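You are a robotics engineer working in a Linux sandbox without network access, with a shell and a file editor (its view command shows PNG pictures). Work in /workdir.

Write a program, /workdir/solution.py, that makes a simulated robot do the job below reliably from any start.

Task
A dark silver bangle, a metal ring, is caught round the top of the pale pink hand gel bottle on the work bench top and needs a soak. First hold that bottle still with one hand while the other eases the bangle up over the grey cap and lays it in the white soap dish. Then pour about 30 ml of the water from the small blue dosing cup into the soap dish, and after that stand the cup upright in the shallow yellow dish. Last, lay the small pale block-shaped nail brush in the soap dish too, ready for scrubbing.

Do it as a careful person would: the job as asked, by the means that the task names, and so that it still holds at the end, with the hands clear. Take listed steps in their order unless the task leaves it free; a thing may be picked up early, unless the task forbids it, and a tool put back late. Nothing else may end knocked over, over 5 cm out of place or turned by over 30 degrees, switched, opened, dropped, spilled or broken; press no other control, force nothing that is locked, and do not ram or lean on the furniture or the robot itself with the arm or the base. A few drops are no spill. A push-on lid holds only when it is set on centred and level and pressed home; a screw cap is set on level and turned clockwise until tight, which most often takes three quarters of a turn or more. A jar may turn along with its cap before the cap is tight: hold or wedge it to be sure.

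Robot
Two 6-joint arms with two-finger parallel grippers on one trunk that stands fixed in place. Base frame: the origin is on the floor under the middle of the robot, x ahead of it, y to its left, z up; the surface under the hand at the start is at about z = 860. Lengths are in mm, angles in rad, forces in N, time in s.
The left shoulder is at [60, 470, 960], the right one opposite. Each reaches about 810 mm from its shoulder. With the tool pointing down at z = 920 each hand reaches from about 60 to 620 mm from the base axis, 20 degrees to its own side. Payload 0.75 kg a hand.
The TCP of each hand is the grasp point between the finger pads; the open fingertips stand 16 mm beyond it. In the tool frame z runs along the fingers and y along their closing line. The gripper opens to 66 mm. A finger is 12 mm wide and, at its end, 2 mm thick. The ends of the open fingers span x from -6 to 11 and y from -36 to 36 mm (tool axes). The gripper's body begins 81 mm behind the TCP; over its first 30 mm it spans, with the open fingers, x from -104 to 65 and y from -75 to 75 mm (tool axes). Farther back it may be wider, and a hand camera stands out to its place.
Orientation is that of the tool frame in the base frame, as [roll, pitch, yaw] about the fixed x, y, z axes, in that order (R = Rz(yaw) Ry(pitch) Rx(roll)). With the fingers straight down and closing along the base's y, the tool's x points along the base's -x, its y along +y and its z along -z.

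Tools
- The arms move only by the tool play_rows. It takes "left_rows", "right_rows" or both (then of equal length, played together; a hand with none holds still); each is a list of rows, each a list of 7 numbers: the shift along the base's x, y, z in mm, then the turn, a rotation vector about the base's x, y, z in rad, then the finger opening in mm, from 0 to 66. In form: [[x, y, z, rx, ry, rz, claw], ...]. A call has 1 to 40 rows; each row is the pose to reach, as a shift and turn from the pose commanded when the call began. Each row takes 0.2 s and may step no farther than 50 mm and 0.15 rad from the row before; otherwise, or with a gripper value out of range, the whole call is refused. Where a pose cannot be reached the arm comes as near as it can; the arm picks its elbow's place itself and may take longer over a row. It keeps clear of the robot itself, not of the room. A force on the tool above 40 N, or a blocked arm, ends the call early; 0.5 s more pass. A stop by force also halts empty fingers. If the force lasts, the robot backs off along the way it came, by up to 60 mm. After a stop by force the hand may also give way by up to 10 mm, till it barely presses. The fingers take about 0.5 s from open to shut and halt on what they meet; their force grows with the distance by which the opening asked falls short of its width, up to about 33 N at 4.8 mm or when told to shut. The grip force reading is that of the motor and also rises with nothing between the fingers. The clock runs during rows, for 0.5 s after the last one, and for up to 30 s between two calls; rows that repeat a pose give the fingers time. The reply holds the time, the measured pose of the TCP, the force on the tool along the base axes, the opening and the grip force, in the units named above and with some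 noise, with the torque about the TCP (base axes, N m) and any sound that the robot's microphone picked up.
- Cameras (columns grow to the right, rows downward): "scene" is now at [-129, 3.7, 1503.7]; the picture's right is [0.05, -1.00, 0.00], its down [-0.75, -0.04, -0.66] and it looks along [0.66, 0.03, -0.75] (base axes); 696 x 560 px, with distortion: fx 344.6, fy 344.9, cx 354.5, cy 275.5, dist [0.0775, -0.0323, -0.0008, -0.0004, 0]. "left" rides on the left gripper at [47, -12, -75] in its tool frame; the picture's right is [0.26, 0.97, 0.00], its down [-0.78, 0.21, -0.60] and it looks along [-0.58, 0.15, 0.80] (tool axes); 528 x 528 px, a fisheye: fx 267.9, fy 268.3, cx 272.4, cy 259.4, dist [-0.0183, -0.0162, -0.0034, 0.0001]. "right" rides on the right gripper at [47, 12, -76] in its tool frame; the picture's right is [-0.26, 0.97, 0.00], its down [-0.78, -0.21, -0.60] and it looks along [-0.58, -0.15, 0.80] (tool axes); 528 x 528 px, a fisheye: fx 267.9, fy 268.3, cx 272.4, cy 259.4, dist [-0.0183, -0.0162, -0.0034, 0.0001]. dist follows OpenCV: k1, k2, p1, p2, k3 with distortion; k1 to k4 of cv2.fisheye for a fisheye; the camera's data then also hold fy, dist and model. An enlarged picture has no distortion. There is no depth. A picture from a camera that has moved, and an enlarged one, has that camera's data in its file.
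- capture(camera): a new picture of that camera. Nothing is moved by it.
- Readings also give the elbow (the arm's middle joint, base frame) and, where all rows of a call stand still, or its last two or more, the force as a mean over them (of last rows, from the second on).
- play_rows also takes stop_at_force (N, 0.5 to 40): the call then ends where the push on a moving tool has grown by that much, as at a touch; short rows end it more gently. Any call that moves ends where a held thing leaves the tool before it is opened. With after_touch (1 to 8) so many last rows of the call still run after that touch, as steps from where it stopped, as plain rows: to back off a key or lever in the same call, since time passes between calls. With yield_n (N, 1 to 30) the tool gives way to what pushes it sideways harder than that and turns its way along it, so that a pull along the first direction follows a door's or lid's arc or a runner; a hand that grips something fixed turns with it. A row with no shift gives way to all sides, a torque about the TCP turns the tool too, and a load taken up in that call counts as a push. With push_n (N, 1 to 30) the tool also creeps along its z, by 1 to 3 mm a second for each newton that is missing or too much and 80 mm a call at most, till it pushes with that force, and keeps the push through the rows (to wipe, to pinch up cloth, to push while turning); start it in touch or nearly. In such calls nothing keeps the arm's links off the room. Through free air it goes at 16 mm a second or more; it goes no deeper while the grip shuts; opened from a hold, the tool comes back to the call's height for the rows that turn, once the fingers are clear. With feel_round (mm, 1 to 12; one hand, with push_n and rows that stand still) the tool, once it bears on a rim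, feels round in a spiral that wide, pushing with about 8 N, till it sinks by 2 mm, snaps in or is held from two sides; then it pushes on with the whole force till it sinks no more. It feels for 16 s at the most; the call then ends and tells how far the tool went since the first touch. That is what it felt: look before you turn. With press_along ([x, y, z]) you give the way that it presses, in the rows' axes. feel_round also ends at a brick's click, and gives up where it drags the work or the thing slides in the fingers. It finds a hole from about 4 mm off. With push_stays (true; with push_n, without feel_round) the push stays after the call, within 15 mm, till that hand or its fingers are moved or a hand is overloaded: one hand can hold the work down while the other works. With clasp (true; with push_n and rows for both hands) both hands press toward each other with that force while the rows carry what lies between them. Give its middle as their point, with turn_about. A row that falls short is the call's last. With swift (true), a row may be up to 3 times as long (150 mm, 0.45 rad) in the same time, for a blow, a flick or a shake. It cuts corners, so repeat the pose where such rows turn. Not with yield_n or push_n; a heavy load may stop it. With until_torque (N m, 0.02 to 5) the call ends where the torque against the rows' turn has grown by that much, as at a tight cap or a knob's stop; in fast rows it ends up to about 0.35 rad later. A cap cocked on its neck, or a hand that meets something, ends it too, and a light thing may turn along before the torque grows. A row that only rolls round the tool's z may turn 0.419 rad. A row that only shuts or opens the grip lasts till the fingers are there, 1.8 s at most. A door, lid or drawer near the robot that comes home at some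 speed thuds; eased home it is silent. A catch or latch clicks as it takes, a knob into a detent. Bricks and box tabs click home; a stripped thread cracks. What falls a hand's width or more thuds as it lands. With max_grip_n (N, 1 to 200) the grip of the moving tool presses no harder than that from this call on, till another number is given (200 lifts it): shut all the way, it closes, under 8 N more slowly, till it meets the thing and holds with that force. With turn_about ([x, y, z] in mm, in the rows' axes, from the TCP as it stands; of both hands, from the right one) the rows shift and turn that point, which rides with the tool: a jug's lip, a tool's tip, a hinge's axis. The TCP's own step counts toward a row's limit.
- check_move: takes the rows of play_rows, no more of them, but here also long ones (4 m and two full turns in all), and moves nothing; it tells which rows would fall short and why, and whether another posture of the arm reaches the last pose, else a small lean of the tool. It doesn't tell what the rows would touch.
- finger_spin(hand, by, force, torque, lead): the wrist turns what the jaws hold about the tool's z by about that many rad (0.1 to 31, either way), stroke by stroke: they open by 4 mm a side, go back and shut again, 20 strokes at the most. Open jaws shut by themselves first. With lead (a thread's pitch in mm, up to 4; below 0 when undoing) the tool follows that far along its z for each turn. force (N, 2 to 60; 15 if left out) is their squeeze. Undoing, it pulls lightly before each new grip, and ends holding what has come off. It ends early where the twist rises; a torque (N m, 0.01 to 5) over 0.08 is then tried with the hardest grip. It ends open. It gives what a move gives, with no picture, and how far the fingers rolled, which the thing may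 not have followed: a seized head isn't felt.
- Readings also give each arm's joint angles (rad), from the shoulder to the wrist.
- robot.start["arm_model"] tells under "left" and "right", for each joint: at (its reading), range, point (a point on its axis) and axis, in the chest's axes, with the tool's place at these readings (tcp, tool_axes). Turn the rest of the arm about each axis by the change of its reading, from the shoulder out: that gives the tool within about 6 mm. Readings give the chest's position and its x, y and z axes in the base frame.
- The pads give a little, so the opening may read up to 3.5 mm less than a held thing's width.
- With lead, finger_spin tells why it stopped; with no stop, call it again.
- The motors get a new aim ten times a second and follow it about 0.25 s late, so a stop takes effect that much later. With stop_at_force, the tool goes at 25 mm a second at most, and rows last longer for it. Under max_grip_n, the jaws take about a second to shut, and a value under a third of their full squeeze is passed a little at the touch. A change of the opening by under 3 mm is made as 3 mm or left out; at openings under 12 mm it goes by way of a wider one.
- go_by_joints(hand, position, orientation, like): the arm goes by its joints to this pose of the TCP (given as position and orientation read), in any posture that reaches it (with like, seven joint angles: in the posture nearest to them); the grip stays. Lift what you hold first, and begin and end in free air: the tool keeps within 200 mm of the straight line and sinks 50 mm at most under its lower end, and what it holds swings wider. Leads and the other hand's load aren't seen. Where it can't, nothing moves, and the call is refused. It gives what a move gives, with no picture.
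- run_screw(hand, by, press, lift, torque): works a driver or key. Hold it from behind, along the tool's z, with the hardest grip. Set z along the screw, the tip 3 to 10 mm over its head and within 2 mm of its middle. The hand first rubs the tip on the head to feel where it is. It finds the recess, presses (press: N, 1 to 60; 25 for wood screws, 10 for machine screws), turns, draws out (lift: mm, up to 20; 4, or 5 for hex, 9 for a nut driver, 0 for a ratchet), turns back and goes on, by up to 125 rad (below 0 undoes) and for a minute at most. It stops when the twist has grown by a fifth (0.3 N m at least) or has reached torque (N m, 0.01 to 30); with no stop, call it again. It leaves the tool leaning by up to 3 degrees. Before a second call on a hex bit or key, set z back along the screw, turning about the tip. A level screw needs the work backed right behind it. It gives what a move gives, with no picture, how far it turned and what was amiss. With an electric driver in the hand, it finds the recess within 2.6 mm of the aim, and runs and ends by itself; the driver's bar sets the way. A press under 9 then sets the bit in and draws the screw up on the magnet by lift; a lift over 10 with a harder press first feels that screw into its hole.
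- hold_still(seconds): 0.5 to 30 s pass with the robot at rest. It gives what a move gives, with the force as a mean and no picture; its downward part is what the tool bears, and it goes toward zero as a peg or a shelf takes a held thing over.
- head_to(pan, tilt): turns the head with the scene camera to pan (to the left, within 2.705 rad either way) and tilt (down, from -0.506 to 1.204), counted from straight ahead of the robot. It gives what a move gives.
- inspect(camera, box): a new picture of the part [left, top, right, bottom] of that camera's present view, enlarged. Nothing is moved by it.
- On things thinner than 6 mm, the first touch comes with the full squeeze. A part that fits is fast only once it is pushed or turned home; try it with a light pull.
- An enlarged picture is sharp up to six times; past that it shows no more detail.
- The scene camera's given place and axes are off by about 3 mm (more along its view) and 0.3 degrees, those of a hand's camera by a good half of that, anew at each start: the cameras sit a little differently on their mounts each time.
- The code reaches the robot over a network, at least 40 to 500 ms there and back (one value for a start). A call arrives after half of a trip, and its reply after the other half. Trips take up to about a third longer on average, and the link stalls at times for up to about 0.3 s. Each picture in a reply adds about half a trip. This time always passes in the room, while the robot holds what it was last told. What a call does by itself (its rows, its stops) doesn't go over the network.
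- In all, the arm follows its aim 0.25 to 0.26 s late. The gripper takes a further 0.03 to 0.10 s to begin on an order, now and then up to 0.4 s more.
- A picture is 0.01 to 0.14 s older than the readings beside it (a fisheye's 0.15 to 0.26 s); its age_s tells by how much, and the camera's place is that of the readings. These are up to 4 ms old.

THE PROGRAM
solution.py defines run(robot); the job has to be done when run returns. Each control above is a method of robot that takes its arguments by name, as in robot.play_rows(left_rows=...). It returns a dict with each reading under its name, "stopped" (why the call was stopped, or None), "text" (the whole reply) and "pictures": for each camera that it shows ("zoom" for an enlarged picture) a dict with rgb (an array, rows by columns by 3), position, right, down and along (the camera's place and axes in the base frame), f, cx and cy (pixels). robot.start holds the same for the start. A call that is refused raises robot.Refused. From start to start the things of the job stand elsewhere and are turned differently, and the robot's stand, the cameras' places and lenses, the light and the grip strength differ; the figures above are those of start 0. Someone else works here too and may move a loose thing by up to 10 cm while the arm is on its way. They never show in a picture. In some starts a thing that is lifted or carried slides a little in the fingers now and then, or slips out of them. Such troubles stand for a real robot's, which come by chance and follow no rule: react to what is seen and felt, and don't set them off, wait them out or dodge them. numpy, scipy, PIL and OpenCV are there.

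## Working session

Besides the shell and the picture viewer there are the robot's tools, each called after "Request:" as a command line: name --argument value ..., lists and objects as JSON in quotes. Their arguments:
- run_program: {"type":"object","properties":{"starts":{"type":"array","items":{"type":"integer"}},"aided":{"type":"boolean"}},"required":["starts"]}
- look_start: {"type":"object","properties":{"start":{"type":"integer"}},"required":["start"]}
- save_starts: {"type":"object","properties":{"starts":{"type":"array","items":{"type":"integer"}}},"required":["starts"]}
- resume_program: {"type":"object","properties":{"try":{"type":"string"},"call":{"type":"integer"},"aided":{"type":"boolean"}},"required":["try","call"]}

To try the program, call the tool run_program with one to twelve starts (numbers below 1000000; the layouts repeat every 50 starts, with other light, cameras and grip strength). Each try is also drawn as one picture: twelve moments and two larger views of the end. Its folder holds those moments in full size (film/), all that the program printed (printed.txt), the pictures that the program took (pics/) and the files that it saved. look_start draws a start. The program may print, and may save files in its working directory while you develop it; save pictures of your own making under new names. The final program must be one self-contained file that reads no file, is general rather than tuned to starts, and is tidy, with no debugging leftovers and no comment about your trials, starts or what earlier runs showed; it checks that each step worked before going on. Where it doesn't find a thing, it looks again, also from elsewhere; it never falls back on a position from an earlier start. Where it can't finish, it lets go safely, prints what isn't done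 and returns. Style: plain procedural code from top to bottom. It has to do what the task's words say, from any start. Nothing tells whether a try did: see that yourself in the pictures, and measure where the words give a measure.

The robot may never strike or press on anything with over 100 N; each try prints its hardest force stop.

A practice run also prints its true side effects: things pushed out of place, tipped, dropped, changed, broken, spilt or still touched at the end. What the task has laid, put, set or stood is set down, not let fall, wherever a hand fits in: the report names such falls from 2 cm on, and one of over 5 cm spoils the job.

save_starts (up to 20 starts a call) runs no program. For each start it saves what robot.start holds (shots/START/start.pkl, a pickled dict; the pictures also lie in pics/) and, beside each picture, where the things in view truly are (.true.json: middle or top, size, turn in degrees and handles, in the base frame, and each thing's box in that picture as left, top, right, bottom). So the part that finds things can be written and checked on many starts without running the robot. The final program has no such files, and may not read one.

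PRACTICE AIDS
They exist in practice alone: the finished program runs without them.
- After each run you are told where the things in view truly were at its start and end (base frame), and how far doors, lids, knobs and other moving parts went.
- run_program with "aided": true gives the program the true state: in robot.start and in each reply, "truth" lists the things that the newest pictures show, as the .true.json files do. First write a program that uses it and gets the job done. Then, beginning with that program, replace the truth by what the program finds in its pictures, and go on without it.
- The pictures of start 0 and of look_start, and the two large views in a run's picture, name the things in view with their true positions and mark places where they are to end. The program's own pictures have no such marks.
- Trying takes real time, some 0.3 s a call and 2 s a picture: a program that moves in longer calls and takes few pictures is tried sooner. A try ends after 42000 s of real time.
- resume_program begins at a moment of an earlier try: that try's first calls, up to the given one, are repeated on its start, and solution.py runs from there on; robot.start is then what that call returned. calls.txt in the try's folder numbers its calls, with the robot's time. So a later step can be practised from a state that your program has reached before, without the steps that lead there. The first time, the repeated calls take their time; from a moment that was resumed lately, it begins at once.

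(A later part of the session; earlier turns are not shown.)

```bash
cd /workdir; cat src/a_*.py src/b_*.py
```

```text
"""Take a bangle off a bottle, lay it in a soap dish, pour water on it and add a nail brush.

Lengths are in mm and angles in rad. A pose is a 4 x 4 matrix in the base frame; the pose of a
thing is that of the middle of its foot, the bangle's that of its centre.
"""
import itertools
from types import SimpleNamespace

import cv2
import numpy as np
from scipy.spatial import cKDTree
from scipy.spatial.transform import Rotation

BENCH = 860.0
BENCH_AREA = (150, 660, -460, 520)
UP = np.array([0.0, 0.0, 1.0])

BOTTLE_RADIUS, BOTTLE_HEIGHT, CAP_RADIUS = 29.1, 136.0, 15.3
RING_RADIUS, RING_TUBE, RING_SEAT = 29.6, 4.5, 95.5
CUP_HEIGHT, CUP_FLOOR = 54.8, 2.8
CUP_FOOT_RADIUS, CUP_RIM_RADIUS, CUP_MOUTH_RADIUS = 21.9, 25.85, 23.8
SOAP_AXES, SOAP_WALL, SOAP_HEIGHT, SOAP_FLOOR = (57.5, 45.0), 3.5, 46.5, 5.0
YELLOW_HEIGHT, YELLOW_FLOOR = 20.0, 3.0
BRUSH_SIZE, BRUSH_HEIGHT = (50.0, 24.0), 13.0
HEIGHTS = {"bottle": BOTTLE_HEIGHT, "cup": CUP_HEIGHT, "soap dish": SOAP_HEIGHT,
           "yellow dish": YELLOW_HEIGHT, "brush": BRUSH_HEIGHT}
IN_DISH = {"bangle": 12.0, "brush": 16.0}
DOSE = 30.0
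TIP = np.array([3.7, 0.0, 15.7])
OPEN = 66.0


class Setback(Exception):
    """Something is not as expected; the step may be tried again after a new look."""


# ---------------------------------------------------------------- geometry

def unit(v):
    v = np.asarray(v, float)
    return v / (np.linalg.norm(v, axis=-1, keepdims=True) + 1e-12)


def turned(vector):
    return cv2.Rodrigues(np.array(vector, float))[0]


def turn_of(matrix):
    return Rotation.from_matrix(matrix[:3, :3]).as_rotvec()


def pose_of(place, turn=np.eye(3)):
    pose = np.eye(4)
    pose[:3, :3], pose[:3, 3] = turn, place
    return pose


def shifted(pose, shift):
    return pose_of(pose[:3, 3] + shift, pose[:3, :3])


def backed(pose, distance):
    return shifted(pose, -distance * pose[:3, 2])


def turned_about(pivot, vector):
    turn = turned(vector)
    return pose_of(pivot - turn @ pivot, turn)


def inverse(pose):
    return np.linalg.inv(pose)


def carried(pose, points):
    return np.asarray(points, float) @ pose[:3, :3].T + pose[:3, 3]


def heading(angle):
    return np.array([np.cos(angle), np.sin(angle), 0.0])


def bearing(vector):
    return np.arctan2(vector[1], vector[0])


def tilt_of(pose):
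    return np.arccos(np.clip(pose[2, 2], -1, 1))


def angle_between(a, b):
    return np.arccos(np.clip(unit(a) @ unit(b), -1, 1))


def gap(a, b):
    return np.linalg.norm(a[:3, 3] - b[:3, 3])


def between(a, b, share):
    turn = turned(share * turn_of(b[:3, :3] @ a[:3, :3].T))
    return pose_of(a[:3, 3] + share * (b[:3, 3] - a[:3, 3]), turn @ a[:3, :3])


def step_between(a, b):
    """The shift and the turn, about the base axes, that lead from one pose to another."""
    return np.r_[b[:3, 3] - a[:3, 3], turn_of(b[:3, :3] @ a[:3, :3].T)]


def stepped(pose, step):
    return pose_of(pose[:3, 3] + step[:3], turned(step[3:]) @ pose[:3, :3])


def tool_turn(azimuth, lean, roll=0.0):
    """Fingers leaning from straight down toward an azimuth; at roll 0 the camera is beneath."""
    return turned(azimuth * UP) @ turned([0, np.pi - lean, 0]) @ turned(roll * UP)


def oval(a, b, z, count=48):
    angle = np.linspace(0, 2 * np.pi, count, endpoint=False)
    return np.stack([a * np.cos(angle), b * np.sin(angle), np.full(count, float(z))], 1)


def circle(radius, z, count=48):
    return oval(radius, radius, z, count)


def rounded_box(length, width, corner, z):
    points = circle(corner, z, 32) @ turned(np.pi / 32 * UP)
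    return points + np.sign(points) * [length / 2 - corner, width / 2 - corner, 0]


def centre_of(name, pose):
    return carried(pose, HEIGHTS.get(name, 0) / 2 * UP)


def cup_bore(z):
    """The cup's inner radius at a height."""
    return CUP_MOUTH_RADIUS - 0.081 * (CUP_HEIGHT - z)


def finger_corners(side, width, back):
    """The corners of a finger's cross-section that far behind its tip, in the tool frame."""
    taper = min(back, 58)
    inner, outer = width / 2 + 0.099 * taper, width / 2 + 2.1 + 0.435 * taper
    return np.array([[x, side * y, TIP[2] - back]
                     for x in (-1.2 - 0.358 * taper, 8.7 + 0.2 * taper) for y in (inner, outer)])


# ---------------------------------------------------------------- pictures

def view_of(picture):
    """A picture with its camera's pose and, for each pixel, how well it has each colour."""
    view = dict(picture)
    axes = Rotation.from_matrix(np.stack([picture[k] for k in ("right", "down", "along")], 1))
    view["pose"] = pose_of(picture["position"], axes.as_matrix())
    view["smooth"] = cv2.GaussianBlur(picture["rgb"].astype(np.float32), (0, 0), 0.8)
    red, green, blue = cv2.split(np.log(view["smooth"] + 6))
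    warm, gold = red - green, green - blue
    wood = (abs(warm - 0.2) < 0.17) & (abs(gold - 0.39) < 0.17) & (green > 4.3)
    if wood.mean() > 0.05:
        warm = warm + np.clip(0.2 - np.median(warm[wood]), -0.1, 0.1)
        gold = gold + np.clip(0.38 - np.median(gold[wood]), -0.1, 0.1)
    light = green - (np.median(green[wood]) if wood.mean() > 0.05 else 5.2)
    lit = ramp(light, -1.0, -0.7)
    pale = ramp(gold, 0.28, 0.16) * ramp(warm + gold, -0.27, -0.15) * lit
    neutral = pale * ramp(warm, 0.17, 0.1)
    view["bare"] = np.float32(np.hypot(warm - 0.2, gold - 0.38) < 0.17)
    wooden = view["bare"] * ramp(light, -0.6, -0.4)
    view["colour"] = {
        "blue": ramp(warm + gold, -0.08, -0.28) * ramp(light, -1.6, -1.2),
        "yellow": ramp(gold - 2 * warm, 0.12, 0.32) * ramp(gold, 0.2, 0.3) * lit,
        "pale": pale,
        "pink": ramp(gold, 0.17, 0.08) * ramp(warm, 0.07, 0.15) * lit,
        "grey": neutral,
        "white": neutral * ramp(light, -0.35, -0.1),
        "dark": ramp(light, -0.45, -0.85),
        "wooden": wooden,
        "raised": wooden * ramp(green - cv2.GaussianBlur(green, (0, 0), 2), -0.025, 0.025),
    }
    view["blueness"] = blue - red
    view["black"] = (light < -0.85) & (warm + gold > -0.2)
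    view["hidden"] = np.zeros(wood.shape, np.uint8)
    return view


def ramp(values, zero, one):
    return np.clip((values - zero) / (one - zero), 0, 1).astype(np.float32)


def project(view, points):
    x, y, z = ((np.atleast_2d(points) - view["pose"][:3, 3]) @ view["pose"][:3, :3]).T
    k = view.get("dist")
    if view.get("model") == "fisheye":
        radius = np.hypot(x, y) + 1e-9
        angle = np.minimum(np.arctan2(radius, z), 1.45)
        scale = angle * np.polyval([k[3], k[2], k[1], k[0], 1], angle ** 2) / radius
        x, y = x * scale, y * scale
    else:
        x, y = x / np.maximum(z, 1), y / np.maximum(z, 1)
        if k is not None:
            r2 = np.minimum(x * x + y * y, 2.5)
            scale = np.polyval([k[4], k[1], k[0], 1], r2)
            x, y = (x * scale + 2 * k[2] * x * y + k[3] * (r2 + 2 * x * x),
                    y * scale + 2 * k[3] * x * y + k[2] * (r2 + 2 * y * y))
    return np.stack([view["f"] * x + view["cx"], view.get("fy", view["f"]) * y + view["cy"]], 1)


def sampled(image, pixels, outside=0):
    pixels = np.clip(pixels, -9999, 9999).astype(np.float32)
    return cv2.remap(image, pixels[..., 0], pixels[..., 1], cv2.INTER_LINEAR,
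                     borderValue=(outside,) * 3)


def hide(view, points):
    """Leave out the part of a view that a convex solid covers."""
    pixels = np.clip(project(view, points), -9999, 9999).astype(np.int32)
    cv2.fillConvexPoly(view["hidden"], cv2.convexHull(pixels), 1)


# ---------------------------------------------------------------- finding things by colour

def patch(points, hole=None):
    """A flat convex patch, with or without a hole, as height and polygons."""
    return points[0, 2], [points[:, :2]] + ([] if hole is None else [hole[:, :2]])


PATCHES = {
    "bottle": [("grey", 0.3, patch(circle(12, BOTTLE_HEIGHT))),
               ("grey", -0.2, patch(circle(29, BOTTLE_HEIGHT), circle(22, 0))),
               ("pale", 0.4, patch(circle(24, 40))),
               ("pale", -0.3, patch(circle(56, 30), circle(46, 0))),
               ("pink", 0.4, patch(circle(27, 25))),
               ("pink", 0.3, patch(circle(20, 70)))],
    "cup": [("blue", 0.6, patch(circle(25, CUP_HEIGHT), circle(17, 0))),
            ("blue", 0.5, patch(circle(19, 20))),
            ("blue", -1.0, patch(circle(56, 30), circle(44, 0)))],
    "soap dish": [("white", 1.0, patch(oval(55, 43, SOAP_HEIGHT), oval(36, 26, 0))),
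                  ("white", -1.0, patch(oval(70, 58, SOAP_HEIGHT), oval(60, 48, 0)))],
    "yellow dish": [("yellow", 1.0, patch(rounded_box(118, 88, 26, YELLOW_HEIGHT),
                                          rounded_box(90, 60, 15, 0))),
                    ("yellow", -1.0, patch(rounded_box(144, 114, 36, YELLOW_HEIGHT),
                                           rounded_box(124, 94, 28, 0)))],
    "brush": [("white", 1.0, patch(rounded_box(42, 16, 1, BRUSH_HEIGHT))),
              ("pale", -1.5, patch(rounded_box(66, 40, 8, BRUSH_HEIGHT),
                                   rounded_box(52, 26, 3, 0)))],
    "back of brush": [("raised", 1.0, patch(rounded_box(42, 16, 1, BRUSH_HEIGHT))),
                      ("raised", -1.0, patch(rounded_box(60, 34, 6, 5), rounded_box(50, 24, 3, 0))),
                      ("wooden", 1.0, patch(rounded_box(60, 34, 6, 5), rounded_box(50, 24, 3, 0)))],
    "bangle": [("dark", 1.3, patch(circle(33, 0), circle(27, 0))),
               ("dark", -0.6, patch(circle(22, 0), circle(14, 0))),
               ("dark", -0.9, patch(circle(46, 0), circle(39, 0)))],
}
OBLONG = ("soap dish", "yellow dish", "brush", "back of brush")
SURE = {"bottle": 0.42, "bangle": 0.42, "cup": 0.47, "soap dish": 0.45, "yellow dish": 0.42,
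        "brush": 0.6}


def candidates(view, name, area, level=BENCH, cell=2.0):
    """The places in an area that look most like the thing, as (likeness, pose), best first."""
    margin = 76
    xs = np.arange(area[0] - margin, area[1] + margin, cell)
    ys = np.arange(area[2] - margin, area[3] + margin, cell)
    grid = np.stack([*np.meshgrid(xs, ys), np.full((len(ys), len(xs)), level)], -1)
    layers = [sampled(view["colour"][colour] * (view["hidden"] == 0),
                      project(view, grid.reshape(-1, 3) + z * UP).reshape(len(ys), len(xs), 2))
              for colour, _, (z, _) in PATCHES[name]]
    yaws = np.radians(np.arange(0, 180, 10) if name in OBLONG else [0])
    half = int(margin / cell)
    scores = np.zeros((len(yaws), len(ys), len(xs)), np.float32)
    for score, yaw in zip(scores, yaws):
        for layer, (_, weight, (_, polygons)) in zip(layers, PATCHES[name]):
            kernel = np.zeros((2 * half + 1, 2 * half + 1), np.float32)
            corners = [(p @ turned(yaw * UP)[:2, :2].T / cell + half) * 16 for p in polygons]
            cv2.fillPoly(kernel, [c.astype(np.int32) for c in corners], 1.0, shift=4)
            score += weight * cv2.filter2D(layer, -1, kernel / kernel.sum())
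    best = np.pad(scores.max(0)[half:-half, half:-half], half, constant_values=-1)
    found = []
    for _ in range(3):
        row, column = np.unravel_index(best.argmax(), best.shape)
        yaw = yaws[scores[:, row, column].argmax()]
        found.append((float(best[row, column]), pose_of(grid[row, column], turned(yaw * UP))))
        cv2.circle(best, (int(column), int(row)), int(30 / cell), -1, -1)
    return found


# ---------------------------------------------------------------- outlines
# An outline is a list of (points, tangents, colour). The colour, where one is named, lies on
# the side to the right of the tangent as the picture shows it.

def hull_outline(points, eye, colour, count=60):
    axis = unit(points.mean(0) - eye)
    across = unit(np.cross(axis, [0.31, 0.53, 0.79]))
    flat = (points - eye) @ np.stack([across, np.cross(axis, across)], 1)
    flat *= 1000 / np.maximum((points - eye) @ axis, 1)[:, None]
    order = cv2.convexHull(flat.astype(np.float32), returnPoints=False).ravel()
    order = np.r_[order, order[0]]
    path = np.r_[0, np.cumsum(np.linalg.norm(np.diff(flat[order], axis=0), axis=1))]
    at = (np.arange(count) + 0.5) / count * path[-1]
    edge = np.searchsorted(path, at) - 1
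    start, end = points[order[edge]], points[order[edge + 1]]
    share = (at - path[edge]) / (path[edge + 1] - path[edge])
    return start + share[:, None] * (end - start), unit(end - start), colour


def line_outline(start, end, colour, count):
    share = np.linspace(0.1, 0.9, count)[:, None]
    return start + share * (end - start), np.tile(unit(end - start), (count, 1)), colour


def part(curve, keep):
    return curve[0][keep], curve[1][keep], curve[2]


def ring_outline(eye):
    centres = circle(RING_RADIUS, 0, 56)
    along = unit(np.cross(UP, centres))
    toward = eye - centres
    toward -= along * np.sum(toward * along, 1, keepdims=True)
    sine = np.minimum(RING_TUBE / np.linalg.norm(toward, axis=1, keepdims=True), 0.9)
    aside = np.cross(along, unit(toward)) * np.sqrt(1 - sine ** 2)
    curves = []
    for side in (1, -1):
        points = centres + RING_TUBE * (unit(toward) * sine + side * aside)
        passing = np.linalg.norm(np.cross(unit(points - eye)[:, None], centres - eye), axis=2)
        curves.append(part((points, -side * along, "dark"), passing.min(1) > RING_TUBE - 0.2))
    return curves


def outline(name, eye):
    """The edges that a thing shows to an eye, in the thing's own frame."""
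    if name == "bangle":
        return ring_outline(eye)
    if name == "front of bangle":
        return [part(curve, curve[0][:, :2] @ unit(eye[:2]) > -8) for curve in ring_outline(eye)]
    if name == "bottle":
        cap = np.vstack([circle(CAP_RADIUS, 120.5), circle(CAP_RADIUS, BOTTLE_HEIGHT - 0.3)])
        body = hull_outline(np.vstack([circle(27, 0.3), circle(BOTTLE_RADIUS, 2.5),
                                       circle(BOTTLE_RADIUS, 80)]), eye, None, 130)
        return [hull_outline(cap, eye, None, 50), part(body, body[0][:, 2] < 79)]
    if name == "cup":
        solid = np.vstack([circle(CUP_RIM_RADIUS, CUP_HEIGHT), circle(CUP_FOOT_RADIUS, 1)])
        curves = [hull_outline(solid, eye, "blue", 90)]
        if eye[2] > CUP_HEIGHT + 10:
            curves.append(hull_outline(circle(CUP_MOUTH_RADIUS, CUP_HEIGHT), eye, None))
        return curves
    if name == "soap dish":
        outer = hull_outline(oval(*SOAP_AXES, SOAP_HEIGHT), eye, "grey", 100)
        inner = hull_outline(oval(*np.subtract(SOAP_AXES, SOAP_WALL), SOAP_HEIGHT), eye, None, 80)
        outward = [np.sum(unit(np.cross(c[1], -UP))[:, :2] * unit(eye - c[0])[:, :2], 1)
                   for c in (outer, inner)]
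        return [part(outer, outward[0] < 0.12), part(inner, outward[1] > 0.12)]
    if name == "yellow dish":
        solid = np.vstack([rounded_box(119.5, 89.5, 26, z) for z in (17.5, YELLOW_HEIGHT)])
        return [hull_outline(solid, eye, "yellow", 100)]
    if name == "brush" and eye[2] < 0:
        solid = np.vstack([rounded_box(49, 23, 2, z) for z in (1, 6)])
        return [hull_outline(solid, eye, None, 70)]
    if name == "brush":
        solid = np.vstack([rounded_box(44, 18, 0.3, z) for z in (10.5, BRUSH_HEIGHT)])
        return [hull_outline(solid, eye, "grey", 70)]
    curves = []
    for side in (-1, 1):
        tip, middle, root = (finger_corners(side, OPEN, back) for back in (0, 25, 45))
        for start, end, count in ((root[0], tip[0], 20), (tip[0], tip[2], 10),
                                  (tip[3], middle[3], 14)):
            curves.append(line_outline(*(start, end)[::side], "dark", count))
    return curves


# ---------------------------------------------------------------- aligning outlines with edges

def edges_near(view, points, tangents, colour, radius):
    """For outline points: the distance in mm to the edge beside each, the change of that
    distance with a shift of the point, the edge's strength and whether the point is in sight."""
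    pixels = project(view, points)
    along = unit(project(view, points + 0.1 * tangents) - pixels)
    normal = np.stack([along[:, 1], -along[:, 0]], 1)
    slope = np.stack([np.sum((project(view, points + step) - pixels) * normal, 1)
                      for step in 0.1 * np.eye(3)], 1) / 0.1
    scale = np.linalg.norm(slope, axis=1) + 1e-9
    scope = float(np.clip(radius * np.median(scale), 1.5, 60))
    offsets = np.arange(-np.ceil(scope) - 3, np.ceil(scope) + 3.1, 0.5)
    lines = pixels[:, None] + normal[:, None] * offsets[None, :, None]
    shade = sum(sampled(view["smooth"], lines + k * along[:, None]) for k in (-2, 0, 2)) / 3
    strength = np.zeros(lines.shape[:2])
    strength[:, 1:-1] = np.linalg.norm(shade[:, 2:] - shade[:, :-2], axis=2)
    strength = strength / (strength + 6)
    if colour:
        share = sampled(view["colour"][colour], lines)
        fall = np.zeros_like(strength)
        fall[:, 5:-5] = np.clip(share[:, :-10] - share[:, 10:], 0, 1)
        strength *= cv2.blur(fall, (3, 1)) if radius > 1.2 else 0.5 + 0.5 * fall.max(1)[:, None]
    rows = np.arange(len(points))
    peak = (strength[:, 1:-1] >= strength[:, :-2]) & (strength[:, 1:-1] >= strength[:, 2:])
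    nearness = np.exp(-0.5 * (offsets / scope) ** 2) * (abs(offsets) <= scope)
    merit = strength[:, 1:-1] * peak * nearness[1:-1]
    best = merit.argmax(1) + 1
    before, top, after = (strength[rows, best + k] for k in (-1, 0, 1))
    offset = offsets[best] + 0.25 * np.clip((after - before) / (2 * top - before - after + 1e-9),
                                            -1, 1)
    beside = lines[:, abs(offsets) <= 3]
    blocked = view["hidden"] if colour == "dark" else view["hidden"] | view["black"]
    in_sight = sampled(blocked, beside, 1).max(1) == 0
    weight = top * (merit.max(1) > 0) * in_sight
    return offset / scale, slope / scale[:, None], weight, in_sight, 1 / scale


def align(view, things, pivot, spread, scope):
    """The rigid motion that lays the outlines of things, given as (name, pose), on the edges
    in a view. spread tells how far it is likely to shift along and turn about the base axes
    at the pivot. Also returns the share of the outlines in sight that is matched."""
    spread = np.maximum(spread, 1e-5)
    state, motion = np.zeros(6), np.eye(4)
    for radius in np.geomspace(scope, 0.7, 9):
        found = []
        for number, (name, pose) in enumerate(things):
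            pose = motion @ pose
            eye = carried(inverse(pose), view["pose"][:3, 3])
            for points, tangents, colour in outline(name, eye):
                if len(points):
                    points, tangents = carried(pose, points), tangents @ pose[:3, :3].T
                    found.append((points, np.full(len(points), number),
                                  *edges_near(view, points, tangents, colour, radius)))
        points, owner, miss, slope, weight, in_sight, pixel = map(np.concatenate, zip(*found))
        jacobian = np.hstack([slope, np.cross(points - pivot - state[:3], slope)])
        noise = np.maximum(0.25 * radius, np.maximum(0.25, 0.5 * pixel))
        change = np.zeros(6)
        for _ in range(4):
            left = (miss - jacobian @ change) / noise
            trust = weight ** 2 / (1 + left ** 2) / noise ** 2 * (2 if radius > 1.2 else 0.5)
            change = np.linalg.solve((jacobian.T * trust) @ jacobian + np.diag(spread ** -2.0),
                                     jacobian.T @ (trust * miss) - state / spread ** 2)
        state += change
        motion = shifted(turned_about(pivot, state[3:]), state[:3])
    left = (miss - jacobian @ change) / np.maximum(0.6, pixel)
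    matched = ramp(weight, 0.15, 0.55) * np.exp(-left ** 2)
    shares = np.bincount(owner, matched) / np.maximum(np.bincount(owner, in_sight),
                                                      0.4 * np.bincount(owner))
    return motion, np.prod(shares) ** (1 / len(shares))
```

```bash
cd /workdir; cat src/c_*.py src/d_*.py
```

```text
# ---------------------------------------------------------------- arms

SHOULDERS = {"left": np.array([60.0, 470.0, 960.0]), "right": np.array([60.0, -470.0, 960.0])}
UPPER_ARM, KINK, FOREARM, WRIST_TO_TCP = 305.9, 0.197, 300.0, 200.0
# How far the readings may be off, in the six joints and in a shift and a turn of the tool,
# and how much of that may change over each mm that the tool goes.
READING_DOUBT = np.diag([0.014, 0.004, 0.004, 0.035, 0.025, 0.036, 4, 4, 4, *[0.012] * 3]) ** 2
DRIFT = READING_DOUBT * np.repeat([0.00004, 0.0006], 6)


def tool_at(side, joints):
    waist, shoulder, elbow, twist, bend, roll = joints
    plane = turned(-waist * UP)
    upper, fore = (plane @ turned([0, shoulder + angle, 0]) for angle in (KINK, elbow))
    turn = fore @ turned(-twist * UP) @ turned([0, bend, 0]) @ turned(-roll * UP)
    return pose_of(SHOULDERS[side] + UPPER_ARM * upper[:, 2] + FOREARM * fore[:, 2]
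                   + WRIST_TO_TCP * turn[:, 2], turn)


def wrist_of(side, pose):
    return pose[:3, 3] - WRIST_TO_TCP * pose[:3, 2] - SHOULDERS[side]


def joints_at(side, pose):
    wrist = wrist_of(side, pose)
    fold = np.arccos(np.clip((wrist @ wrist - UPPER_ARM ** 2 - FOREARM ** 2)
                             / (2 * UPPER_ARM * FOREARM), -1, 0.98))
    upper = (np.arctan2(np.hypot(*wrist[:2]), wrist[2])
             - np.arctan2(FOREARM * np.sin(fold), UPPER_ARM + FOREARM * np.cos(fold)))
    turn = (turned(bearing(wrist) * UP) @ turned([0, upper + fold, 0])).T @ pose[:3, :3]
    return np.array([-bearing(wrist), upper - KINK, fold + KINK, -bearing(turn[:, 2]),
                     tilt_of(turn), np.arctan2(-turn[2, 1], -turn[2, 0])])


def friction_at(side, pose):
    """By how much each joint trails its aim, to either side."""
    shoulder = 0.0055 + 0.00003 * np.hypot(*wrist_of(side, pose)[:2])
    return np.array([0.002, shoulder, 0.007, 0.001, 0.003, 0.001])


def influence(side, pose):
    """How each error of the readings shifts and turns the tool at a pose."""
    joints = joints_at(side, pose)
    steps = [step_between(tool_at(side, joints), tool_at(side, joints + 1e-4 * joint)) / 1e-4
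             for joint in np.eye(6)]
    return np.hstack([np.transpose(steps), np.eye(6)])


def new_arm(robot, side):
    """An arm's state. error is what its readings are seen to be off by, and doubt the covariance
    of that. slack is how far each joint's aim is pushed into its friction.
    mount is the camera's pose on the tool as given, and eye as measured against the open fingers.
    load names the thing in the fingers, and hold is its pose on the tool."""
    arm = SimpleNamespace(robot=robot, side=side, claw=OPEN, error=np.zeros(12),
                          doubt=READING_DOUBT, slack=np.zeros(6), load=None, hold=None)
    take_readings(arm, robot.start)
    view = view_of(robot.start["pictures"][side])
    view["pose"] = arm.mount = inverse(arm.read) @ view["pose"]
    motion, match = align(view, [("fingers", np.eye(4))], np.zeros(3), [3, 3, 3, 0, 0, 0], 6)
    arm.eye = inverse(motion) @ arm.mount if match > 0.5 else arm.mount
    return arm


def take_readings(arm, reply):
    turn = Rotation.from_euler("xyz", reply[arm.side + "_orientation"]).as_matrix()
    arm.read = pose_of(reply[arm.side + "_position"], turn)
    arm.width = reply[arm.side + "_width"]


def tool_of(arm):
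    return stepped(arm.read, influence(arm.side, arm.read) @ arm.error)


def play(arm, steps, **options):
    rows = [[*map(float, step), float(arm.claw)] for step in steps]
    reply = arm.robot.play_rows(**{arm.side + "_rows": rows}, **options)
    take_readings(arm, reply)
    if arm.load and arm.width < 2.5:
        lost, arm.load = arm.load, None
        raise Setback(f"the {lost} has slipped out of the fingers")
    if reply["stopped"]:
        arm.slack = np.zeros(6)
        raise Setback(f"the {arm.side} arm was stopped: {reply['stopped']}")


def move(arm, goal, speed=30.0, rest=1):
    """A smooth, straight move at up to that many mm a row, and so many rows at rest. Each joint
    is aimed ahead by its friction, so that one that turns back does not stick."""
    start, end = arm.read, goal
    for _ in range(3):
        end = stepped(goal, -influence(arm.side, end) @ arm.error)
    step = step_between(start, end)
    length = max(np.linalg.norm(step[:3]), 330 * np.linalg.norm(step[3:]))
    count = int(1.3 * length / speed) + 2
    if count + rest > 37 or np.linalg.norm(step[3:]) > 2.6:
        move(arm, between(tool_of(arm), goal, 0.5), speed, 0)
        return move(arm, goal, speed, rest)
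    joints = joints_at(arm.side, start)
    aim = tool_at(arm.side, joints + arm.slack)
    steps = [np.zeros(6)]
    for share in np.linspace(0, 1, count + 1)[1:]:
        pose = between(start, end, share - 0.3 * np.sin(2 * np.pi * share) / (2 * np.pi))
        joints, before = joints_at(arm.side, pose), joints
        friction = friction_at(arm.side, pose)
        arm.slack = np.clip(arm.slack + 8 * (joints - before), -friction, friction)
        step = step_between(aim, tool_at(arm.side, joints + arm.slack))
        change = step - steps[-1]
        parts = int(max(np.linalg.norm(change[:3]) / 49, np.linalg.norm(change[3:]) / 0.145)) + 1
        steps += list(np.linspace(steps[-1], step, parts + 1)[1:])
    arm.doubt = arm.doubt + length * DRIFT
    play(arm, (steps[1:] + [steps[-1]] * rest)[:40])
    if rest and gap(tool_of(arm), goal) > 35:
        take_back(arm, goal[:3, 3] - tool_of(arm)[:3, 3])
        raise Setback(f"the {arm.side} hand is held up on its way")


def settle(arm, goal, tolerance, tries=3):
    """Move until the tool is within the tolerance, given as one length or along its axes,
    or rests on something."""
    for _ in range(tries):
        if np.linalg.norm(carried(inverse(goal), tool_of(arm)[:3, 3]) / tolerance) < 1:
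            return
        missing = goal[:3, 3] - tool_of(arm)[:3, 3]
        move(arm, goal, 20)
        if (goal[:3, 3] - tool_of(arm)[:3, 3]) @ missing > 0.75 * missing @ missing:
            return take_back(arm, 2 * missing)


def take_back(arm, push):
    """Draw the aim back by as much as it lies beyond what the tool has met."""
    play(arm, [np.r_[-share * push, 0, 0, 0] for share in (0.25, 0.5, 0.75, 1)])


def set_claw(arm, opening, force=None):
    arm.claw = opening
    play(arm, [np.zeros(6)], **({"max_grip_n": force} if force else {}))


# ---------------------------------------------------------------- room to move

def surface(profile, narrowing=1.0):
    """Points all over a round or oval thing whose profile is given as (radius, height)."""
    levels = [np.linspace(start, end, int(np.hypot(*np.subtract(end, start)) / 4) + 2)
              for start, end in zip(profile, profile[1:])]
    return np.vstack([oval(radius, narrowing * radius, z, int(1.5 * radius) + 1)
                      for radius, z in np.vstack(levels)])


def block(low, high, spacing):
    """Points all over a box between two corners."""
    axes = [np.linspace(a, b, int((b - a) / spacing) + 2) for a, b in zip(low, high)]
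    points = np.stack(np.meshgrid(*axes), -1).reshape(-1, 3)
    return points[((points == low) | (points == high)).any(1)]


SHAPES = {
    "bottle": surface([(BOTTLE_RADIUS, 0), (BOTTLE_RADIUS, 82), (13, 112), (CAP_RADIUS, 120),
                       (CAP_RADIUS, BOTTLE_HEIGHT), (0, BOTTLE_HEIGHT)]),
    "bangle": np.vstack([circle(RING_RADIUS + x, z) for x, z, _ in circle(RING_TUBE, 0, 8)]),
    "cup": surface([(0, 0), (CUP_FOOT_RADIUS, 0), (CUP_RIM_RADIUS, CUP_HEIGHT)]),
    "soap dish": surface([(0, 0), (42, 0), (SOAP_AXES[0], 34), (SOAP_AXES[0], SOAP_HEIGHT),
                          (SOAP_AXES[0] - SOAP_WALL, SOAP_HEIGHT)], SOAP_AXES[1] / SOAP_AXES[0]),
    "yellow dish": block((-58, -43, 0), (58, 43, YELLOW_HEIGHT), 6),
    "brush": block((-25, -12, 0), (25, 12, BRUSH_HEIGHT), 4),
}
HAND = np.vstack([block((-26, -76, -104), (26, 76, -66), 20),
                  block((26, -25, -102), (65, 25, -74), 20),
                  block((-106, -24, -144), (-26, 24, -98), 20),
                  block((-40, -26, -230), (26, 26, -104), 30)])
TRAVEL_HEIGHT = BENCH + 200
COST_LIMIT = 60
PARKED = {"left": np.array([300.0, 480.0, 1150.0]), "right": np.array([300.0, -480.0, 1150.0])}


def finger_points(width):
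    return np.vstack([finger_corners(side, width, back) for side in (-1, 1)
                      for back in (0, 4, 8, 13, 19, 26, 34, 43, 53, 65, 78)])


def load_points(name, hold):
    return carried(hold, SHAPES[name][::3]) if name else np.zeros((0, 3))


def end_points(arm, width):
    return np.vstack([finger_points(width), load_points(arm.load, arm.hold)])


def room_for(job, arm, touched):
    """What the hand's body must keep clear of, and what its fingers and their load must."""
    other = job.right if arm is job.left else job.left
    points = {name: carried(pose, SHAPES[name]) for name, pose in job.things.items()}
    points["hand"] = carried(tool_of(other), np.vstack([HAND, finger_points(other.width)]))
    return (cKDTree(np.vstack(list(points.values()))),
            cKDTree(np.vstack([p for name, p in points.items() if name not in touched])))


def strain(side, poses):
    """How near a series of poses takes the arm to its limits; about 1 is still easy."""
    joints = np.array([joints_at(side, pose) for pose in poses])
    span = np.linalg.norm([wrist_of(side, pose) for pose in poses], axis=1)
    excess = np.array([(span.max() - 550) / 22, (span.max() - 588) / 3, (240 - span.min()) / 40,
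                       (0.42 - joints[:, 4].min()) / 0.12, (joints[:, 4].max() - 1.9) / 0.1,
                       (abs(joints[:, [3, 5]]).max() - 2.4) / 0.2,
                       (abs(np.diff(joints, axis=0)).max(initial=0) - 1.4) / 0.5])
    return np.sum(np.maximum(excess, 0) ** 2)


def crowding(job, room, poses, ends):
    """How near a series of poses takes the hand, and the points at its end, to other things."""
    body, ends = (np.vstack([carried(pose, points) for pose in poses]) for points in (HAND, ends))

    def nearest(tree, points):
        return min(tree.query(points, distance_upper_bound=50)[0].min(), 50)

    clutter = nearest(job.clutter, np.vstack([body, ends]))
    shares = np.array([nearest(room[0], body) / 26, nearest(room[1], ends) / 14,
                       (body[:, 2].min() - BENCH) / 24])
    return (np.sum(14 * np.maximum(1 - shares, 0) ** 2 + 30 * np.maximum(1 - 2 * shares, 0) ** 2)
            + 4 * (1 - clutter / 50) ** 2 + 12 * max(1 - clutter / 18, 0) ** 2)


def best_of(job, side, room, options, ends, limit=np.inf):
    """The best of some options, each given as (cost, poses), with strain and crowding added.
    After a setback the costs are shaken up, so that the same way is not tried again."""
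    shake = 3 * job.attempt * np.random.default_rng(job.attempt).random(len(options))
    options = [(cost + extra, poses) for (cost, poses), extra in zip(options, shake)]
    best = (limit, None)
    for cost, poses in sorted(options, key=lambda option: option[0]):
        if cost < best[0]:
            cost += strain(side, poses)
        if cost < best[0]:
            cost += crowding(job, room, poses, ends)
        if cost < best[0]:
            best = (cost, poses)
    return best


def cheapest(job, arm, options, width, touched=(), limit=COST_LIMIT):
    room = room_for(job, arm, touched)
    _, poses = best_of(job, arm.side, room, options, end_points(arm, width), limit)
    if poses is None:
        raise Setback(f"the {arm.side} hand finds no free way")
    return poses


def effort(start, end):
    return np.linalg.norm(step_between(start, end)[3:]) + gap(start, end) / 200


def way(start, end, count=4):
    return [between(start, end, share) for share in np.linspace(0, 1, count)]


def travel(arm, goal):
    """Move high above the things; by way of the parking place where a joint would wrap round."""
    joints = np.array([joints_at(arm.side, pose) for pose in way(tool_of(arm), goal, 30)])
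    if abs(np.diff(joints, axis=0)).max() > 1.5 and arm.load != "cup":
        twist = (joints[0, 5] + joints[-1, 5] + joints[0, 3] + joints[-1, 3]) / 2
        halfway = between(tool_of(arm), goal, 0.5)[:3, 3]
        place = SHOULDERS[arm.side] + 400 * heading(bearing(halfway - SHOULDERS[arm.side]))
        azimuth = bearing(place - SHOULDERS[arm.side])
        move(arm, pose_of(place + 150 * UP, tool_turn(azimuth, 0.2, -np.clip(twist, -2, 2))), 45, 0)
    move(arm, goal, 22 if arm.load == "cup" else 45, 2)


def rise(job, arm):
    """Take the hand up to where it can travel, drawing it back as far as it needs."""
    start = tool_of(arm)
    if start[2, 3] < TRAVEL_HEIGHT - 12:
        top = shifted(start, (TRAVEL_HEIGHT - start[2, 3]) * UP)
        options = [(np.linalg.norm(shift) / 100, way(start, shifted(top, shift), 7)[1:])
                   for radius in (0, 30, 60, 100) for shift in circle(radius, 0, 8)]
        goal = cheapest(job, arm, options, arm.width, limit=np.inf)[-1]
        move(arm, goal, 22 if arm.load == "cup" else 40, 0)


def park(job, arm):
    """Take the hand out of the scene camera's way; a cup stays upright."""
    rise(job, arm)
    goal = pose_of(PARKED[arm.side], tool_turn(0, 0))
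    if arm.load == "cup":
        goal = pose_of(PARKED[arm.side] + [130, -60, -40], cup_turn(arm, -0.3))
    if gap(tool_of(arm), goal) > 30:
        travel(arm, goal)


def cup_turn(arm, azimuth):
    """The tool's turn that holds its cup upright, with the fingers toward an azimuth."""
    turn = arm.hold[:3, :3].T
    return turned((azimuth - bearing(turn[:, 2])) * UP) @ turn


def lookout(job, arm, name, near):
    """A pose at travel height from which the hand's camera sees a thing, with a free way down."""
    forward = heading(bearing(near[:3, 2] + 0.2 * unit(near[:3, 3] - SHOULDERS[arm.side])))
    best_sight = [0.14 if arm.load == "cup" else -0.12, 0, 1]
    options = []
    pitches = (0,) if arm.load == "cup" else (-0.25, 0, 0.25, 0.5)
    left = np.cross(UP, forward)
    for pitch, back, aside in itertools.product(pitches, range(-30, 200, 30), range(-60, 61, 30)):
        pose = pose_of([*(near[:3, 3] - back * forward + aside * left)[:2], TRAVEL_HEIGHT],
                       turned(pitch * left) @ near[:3, :3])
        sight = carried(inverse(pose), centre_of(name, job.things[name])) - arm.eye[:3, 3]
        options.append(((angle_between(sight, best_sight) / 0.3) ** 2 + abs(back) / 150
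                        + abs(aside) / 50 + abs(pitch), way(pose, near, 6)))
    return cheapest(job, arm, options, arm.width)[0]
```

```bash
cd /workdir; cat src/e_*.py
```

```text
# ---------------------------------------------------------------- taking pictures

def scene_view(job):
    return view_of(job.robot.capture(camera="scene")["pictures"]["scene"])


def zoom_on(job, scene, point):
    """An enlarged picture of the scene round a point."""
    size = np.array([116, 94])
    corner = np.clip(project(scene, point)[0] - size / 2, 0, scene["hidden"].shape[::-1] - size)
    box = [int(value) for value in (*corner, *(corner + size))]
    return view_of(job.robot.inspect(camera="scene", box=box)["pictures"]["zoom"])


def hand_view(arm):
    """A picture from the hand, without the part that the hand itself covers."""
    view = view_of(arm.robot.capture(camera=arm.side)["pictures"][arm.side])
    arm.read = view["pose"] @ inverse(arm.mount)
    view["pose"] = tool_of(arm) @ arm.eye
    for side, back in itertools.product((-1, 1), range(0, 80, 20)):
        hide(view, carried(tool_of(arm), [*finger_corners(side, arm.width, back),
                                          *finger_corners(side, arm.width, back + 20)]))
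    view["hidden"] = cv2.dilate(view["hidden"], np.ones((5, 5), np.uint8))
    rows, columns = np.indices(view["hidden"].shape)
    view["hidden"][(np.hypot(rows - 264, columns - 264) > 258) | (rows > 440)] = 1
    return view


def fit(view, things, spread, search=0):
    """The motion that best lays things, given as (name, pose), on the view, and the share of
    their outlines that it matches. Guesses are tried up to search mm across the line of sight."""
    centre = centre_of(*things[0])
    sight = unit(centre - view["pose"][:3, 3]) if spread[2] else UP
    across = unit(np.cross(sight, view["pose"][:3, 1]))

    def merit(result):
        distance = np.linalg.norm(carried(result[0], centre) - centre)
        return result[1] - 0.08 * (distance / max(search, 18)) ** 2

    def tried_round(start, radii, scope):
        results = []
        for radius in radii:
            for x, y, _ in circle(radius, 0, max(radius * 2 // 3, 6) if radius else 1):
                guess = shifted(start, x * across + y * np.cross(sight, across))
                motion, match = align(view, [(name, guess @ pose) for name, pose in things],
                                      carried(guess, centre), spread, scope)
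                results.append((motion @ guess, match))
        return sorted(results, key=merit, reverse=True)

    rough = tried_round(np.eye(4), range(0, int(search) + 1, 9), 7)
    starts = []
    for motion, match in rough:
        apart = [np.linalg.norm(carried(motion, centre) - carried(s, centre)) for s in starts]
        if len(starts) < 3 and match >= 0.7 * rough[0][1] and min(apart, default=np.inf) > 4:
            starts.append(motion)
    radii = (0, 4) if search else (0,)
    fine = max((tried_round(start, radii, 3)[0] for start in starts), key=merit)
    return fine if merit(fine) > merit(rough[0]) - 0.02 else rough[0]


def standing(name):
    """How far a thing that stands on the bench may be from a guess."""
    return [7, 7, 0, 0, 0, 0.15 * (name in OBLONG)]


# ---------------------------------------------------------------- surveying the bench

OVERTURNED = pose_of(BRUSH_HEIGHT * UP, turned([np.pi, 0, 0]))


def likely_places(job, view, name, area=BENCH_AREA):
    """A brush that has fallen may also lie with its wooden back up."""
    level = BENCH + RING_TUBE * (name == "bangle")
    places = [pose for likeness, pose in candidates(view, name, area, level) if likeness > 0.2]
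    if name == "brush" and name in job.lifted:
        places += [pose @ OVERTURNED for _, pose in candidates(view, "back of brush", area)]
    return places


def placed(job, view, name, guess):
    """The match and the pose of a thing that stands near a guess, however it is turned."""
    level = BENCH + RING_TUBE * (name == "bangle")
    if name == "cup" and gap(guess, job.things.get("yellow dish", np.eye(4))) < 40:
        level += YELLOW_FLOOR
    if name == "yellow dish" and "cup" in job.things:
        hide(view, carried(job.things["cup"], SHAPES["cup"]))
    lie = OVERTURNED if name == "brush" and guess[2, 2] < 0 else np.eye(4)
    best = (-1, None)
    for yaw in bearing(guess[:, 0]) + np.radians([0, 30, -30, 60, -60, 90]):
        pose = pose_of([*guess[:2, 3], level], turned(yaw * UP)) @ lie
        motion, match = fit(view, [(name, pose)], standing(name), 27)
        if match > best[0]:
            best = (match, motion @ pose)
        if name not in OBLONG or match > SURE[name] + 0.08:
            break
    return best


def seen_from_head(job, scene, name):
    """The pose of a thing that stands on the bench, or None."""
    best = (SURE[name], None)
    known = [job.things[name]] if name in job.things else []
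    for guess in known + likely_places(job, scene, name):
        match, pose = placed(job, zoom_on(job, scene, centre_of(name, guess)), name, guess)
        if match > best[0]:
            best = (match, pose)
        if match > SURE[name] + 0.08:
            break
    return best[1]


def seen_from_above(job, name):
    """The same, from a free hand that looks down on one part of the bench after another."""
    for arm, side in ((job.left, 1), (job.right, -1)):
        if arm.load or arm is job.holder:
            continue
        for x, y in np.array([[300, 280], [300, 70], [480, 70], [480, 280]]) * [1, side]:
            outward = bearing([x, y, 0] - SHOULDERS[arm.side])
            travel(arm, pose_of([x, y, TRAVEL_HEIGHT] - 60 * heading(outward),
                                tool_turn(outward, 0.35)))
            view = hand_view(arm)
            for guess in likely_places(job, view, name, (x - 130, x + 130, y - 130, y + 130)):
                _, pose = placed(job, view, name, guess)
                if fit(view, [(name, pose)], [10, 10, 10, 0.05, 0.05, 0])[1] > SURE[name] + 0.2:
                    park(job, arm)
                    return pose
        park(job, arm)
    return None


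def unmoved(job, scene, name):
    if name not in job.things:
        return False
    pose = job.things[name]
    motion, match = fit(scene, [(name, pose)], standing(name))
    return match > 0.6 and gap(motion @ pose, pose) < 6


def seen_on_bottle(job, scene):
    """The bangle sits level on the bottle's shoulder or, once it has fallen back, askew."""
    seat = shifted(job.things["bottle"], RING_SEAT * UP)
    zoom, best = zoom_on(job, scene, seat[:3, 3]), (SURE["bangle"], None)
    for tilt in [np.zeros(3), *circle(0.24, 0, 8 * ("bangle" in job.lifted))]:
        guess = turned_about(seat[:3, 3] - 22 * UP, tilt) @ seat
        motion, match = fit(zoom, [("bangle", guess)], [3, 3, 1, 0.1, 0.1, 0], 9 * (not any(tilt)))
        if match > best[0]:
            best = (match, seat if tilt_of(motion @ guess) < 0.08 else motion @ guess)
    return best[1]


def seen_in_soap_dish(job, scene, name):
    """In the white dish the bangle shows by its darkness, and the brush by its wooden back."""
    dish = job.things["soap dish"]
    zoom = zoom_on(job, scene, centre_of("soap dish", dish))
    hide(zoom, carried(dish, oval(*np.subtract(SOAP_AXES, SOAP_WALL + 2), SOAP_HEIGHT)))
    sign = -np.log(zoom["smooth"][..., 1] + 6) if name == "bangle" else -2 * zoom["blueness"]
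    sign = sign[zoom["hidden"] > 0]
    seen = np.mean(sign > np.median(sign) + 0.5) > 0.008
    return shifted(dish, IN_DISH[name] * UP) if seen else None


def find(job, scene, name):
    """Look for a thing wherever the job so far may have brought it."""
    pose = None
    if name == "bangle" and "bottle" in job.things and name not in job.laid:
        pose = seen_on_bottle(job, scene)
    if pose is None and name in job.lifted and name in IN_DISH:
        pose = seen_in_soap_dish(job, scene, name)
    return seen_from_head(job, scene, name) if pose is None else pose


def survey(job, *needed):
    """Find the things anew, with the hands out of the way; search on for those needed."""
    for arm in (job.left, job.right):
        if arm is not job.holder:
            park(job, arm)
    scene = scene_view(job)
    for name in ("bottle", "soap dish", "bangle", "cup", "yellow dish", "brush"):
        if name in (job.left.load, job.right.load) or name == "bottle" and job.holder:
            continue
        if name not in needed and (name in job.laid or unmoved(job, scene, name)):
            continue
        pose = find(job, scene, name)
        if pose is None and name in needed:
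            pose = seen_from_above(job, name)
            if pose is None:
                raise Setback(f"the {name} is not found")
        if pose is not None:
            job.things[name] = pose
    if not job.holder:
        job.clutter = clutter_in(job, scene)
    return scene


def clutter_in(job, scene):
    """Points that fill all the room which unknown things on the bench may take up. Clear plastic
    hardly shows, so a wide thing is taken to be tall and to have a handle on its near side."""
    for name, pose in job.things.items():
        hide(scene, carried(pose, SHAPES[name]))
    known = cv2.dilate(scene["hidden"], np.ones((9, 9), np.uint8))
    grid = np.moveaxis(np.mgrid[100:780:6, -480:500:6, BENCH:BENCH + 1][..., 0], 0, -1)

    def seen_at(image, z):
        pixels = project(scene, grid.reshape(-1, 3) + z * UP)
        return sampled(image, pixels.reshape(len(grid), -1, 2))

    bare = seen_at(scene["bare"], 0)
    taken = np.uint8((bare < 0.4) & (np.cumsum(bare > 0.9, 0) > 5) & (seen_at(known, 0) == 0))
    taken = cv2.morphologyEx(taken, cv2.MORPH_OPEN, np.ones((2, 2), np.uint8)) > 0
    rows, columns = 6 * np.mgrid[-15:16, -15:16]
    jug = np.uint8((np.hypot(rows, columns) < 50) | (rows > 0) & (abs(columns) < 31))
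    tall = cv2.dilate(cv2.erode(np.uint8(taken), np.ones((10, 10), np.uint8)), jug) > 0
    points = [np.zeros((1, 3))]
    for z in range(0, 160, 12):
        taken &= seen_at(scene["bare"], z) < 0.6
        points.append(grid[taken | tall & (z < 140)] + z * UP)
    return cKDTree(np.vstack(points))


def lies_in(job, name, dish, radius):
    place = centre_of(name, job.things[name]) - job.things[dish][:3, 3]
    return np.hypot(*place[:2]) < radius and place[2] < SOAP_HEIGHT


def on_bottle(job):
    return "bangle" in job.things and gap(
        job.things["bangle"], shifted(job.things["bottle"], RING_SEAT * UP)) < 30


# ---------------------------------------------------------------- steering a hand by sight

def check_load(arm, view):
    """Find out whether the load has slid in the fingers, and leave it out of the view."""
    own = {**view, "pose": arm.eye}
    if arm.load == "cup":
        own["hidden"] = own["black"] = np.zeros_like(view["hidden"])
    _, as_before = fit(own, [(arm.load, arm.hold)], [0.2, 0.2, 0.2, 0, 0, 0])
    best, held = max(as_before + 0.08, SURE[arm.load]), arm.hold
    pivot, swings = centre_of(arm.load, held), [(0, 0, 9), (0, -0.15, 0), (0, 0.15, 0)]
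    if arm.load == "bangle":
        pivot = TIP - 5 * UP
        swings = itertools.product((0, -0.15, 0.15, -0.3, 0.3), (0, -0.2, 0.2), (0,))
    for droop, pitch, search in swings:
        guess = turned_about(pivot, [droop, pitch, 0]) @ held
        motion, match = fit(own, [(arm.load, guess)], [4, 1.5, 4, 0.15, 0.25, 0.08], search)
        if match > best:
            best, arm.hold = match, motion @ guess
    points = carried(tool_of(arm) @ arm.hold, SHAPES[arm.load])
    if arm.load == "bangle":
        sections = points.reshape(8, -1, 3)
        for k in range(sections.shape[1]):
            hide(view, sections[:, [k - 1, k]].reshape(-1, 3))
    else:
        hide(view, points)


def look(job, arm, name):
    """Correct where the hand is taken to be by where its camera sees a thing."""
    view, things = hand_view(arm), [(name, job.things[name])]
    if arm.load:
        check_load(arm, view)
    if name in ("bottle", "bangle") and on_bottle(job):
        things = [("front of bangle", job.things["bangle"]), ("bottle", job.things["bottle"])]
        things = things[::-1] if name == "bottle" else things
    centre = centre_of(*things[0])
    effect = influence(arm.side, arm.read)
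    effect[:3] += np.cross(effect[3:].T, centre - tool_of(arm)[:3, 3]).T
    expected = effect @ arm.doubt @ effect.T
    limit = np.sqrt(3 * np.trace(expected[:3, :3])) + 14
    motion, match = fit(view, things, [10, 10, 10, 0.05, 0.05, 0.08 * (name in OBLONG)],
                        min(limit, 45))
    miss = np.r_[centre - carried(motion, centre), -turn_of(motion)]
    if match < SURE[name] or np.linalg.norm(miss[:3]) > limit:
        arm.doubt = arm.doubt + READING_DOUBT / 3
        raise Setback(f"the {arm.side} hand does not see the {name} where it was")
    sight = centre - view["pose"][:3, 3]
    noise = np.diag([0.4, 0.4, 0.4, 0.025, 0.025, 0.035 if name in OBLONG else 9]) ** 2
    # From afar the brush is too small for its size to tell its distance.
    speck = name == "brush" and np.linalg.norm(sight) > 200
    noise[:3, :3] += np.outer(sight, sight) * (0.06 if speck else 0.008) ** 2
    gain = arm.doubt @ effect.T @ np.linalg.inv(expected + noise)
    arm.error = arm.error + gain @ miss
    arm.doubt = arm.doubt - gain @ effect @ arm.doubt + 100 * DRIFT


# ---------------------------------------------------------------- water

def cup_cells():
    """Points spread evenly through the inside of the cup, and the ml that each stands for."""
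    low, high = np.array([[-24, -24, CUP_FLOOR], [24, 24, CUP_HEIGHT]])
    points = low + (high - low) * (np.arange(30000)[:, None] * [0.81917, 0.67104, 0.5497] % 1)
    inside = np.hypot(*points[:, :2].T) < cup_bore(points[:, 2])
    return points[inside], np.prod(high - low) / 1000 / len(points)


CUP_CELLS, CELL_ML = cup_cells()


def water_under(cup, level):
    return CELL_ML * np.sum(carried(cup, CUP_CELLS)[:, 2] < level)


def lip_of(cup):
    rim = carried(cup, circle(CUP_MOUTH_RADIUS, CUP_HEIGHT, 120))
    return rim[rim[:, 2].argmin()]


def water_seen(view, cup):
    """The ml in the cup, from the line where its far wall turns from blue to grey."""
    eye = carried(inverse(cup), view["pose"][:3, 3])
    wall = np.array([z * UP + cup_bore(z) * heading(bearing(-eye) + angle)
                     for z in np.arange(CUP_FLOOR, CUP_HEIGHT - 1.5, 0.2)
                     for angle in np.linspace(-0.6, 0.6, 25)])
    at_rim = wall + (eye - wall) * (CUP_HEIGHT - wall[:, 2:]) / (eye[2] - wall[:, 2:])
    wall = carried(cup, wall[np.hypot(*at_rim[:, :2].T) < CUP_MOUTH_RADIUS - 1.5])
    blueness = sampled(view["blueness"], project(view, wall)[None])[0]
    levels, steps = np.arange(wall[:, 2].min(), wall[:, 2].max(), 0.1), []
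    for level in levels:
        above, below = (blueness[abs(wall[:, 2] - level - side) < 1.5] for side in (1.5, -1.5))
        steps.append(above.mean() - below.mean() if min(len(above), len(below)) > 60 else 0)
    return water_under(cup, levels[np.argmax(steps)]) if max(steps) > 0.1 else 0.0
```

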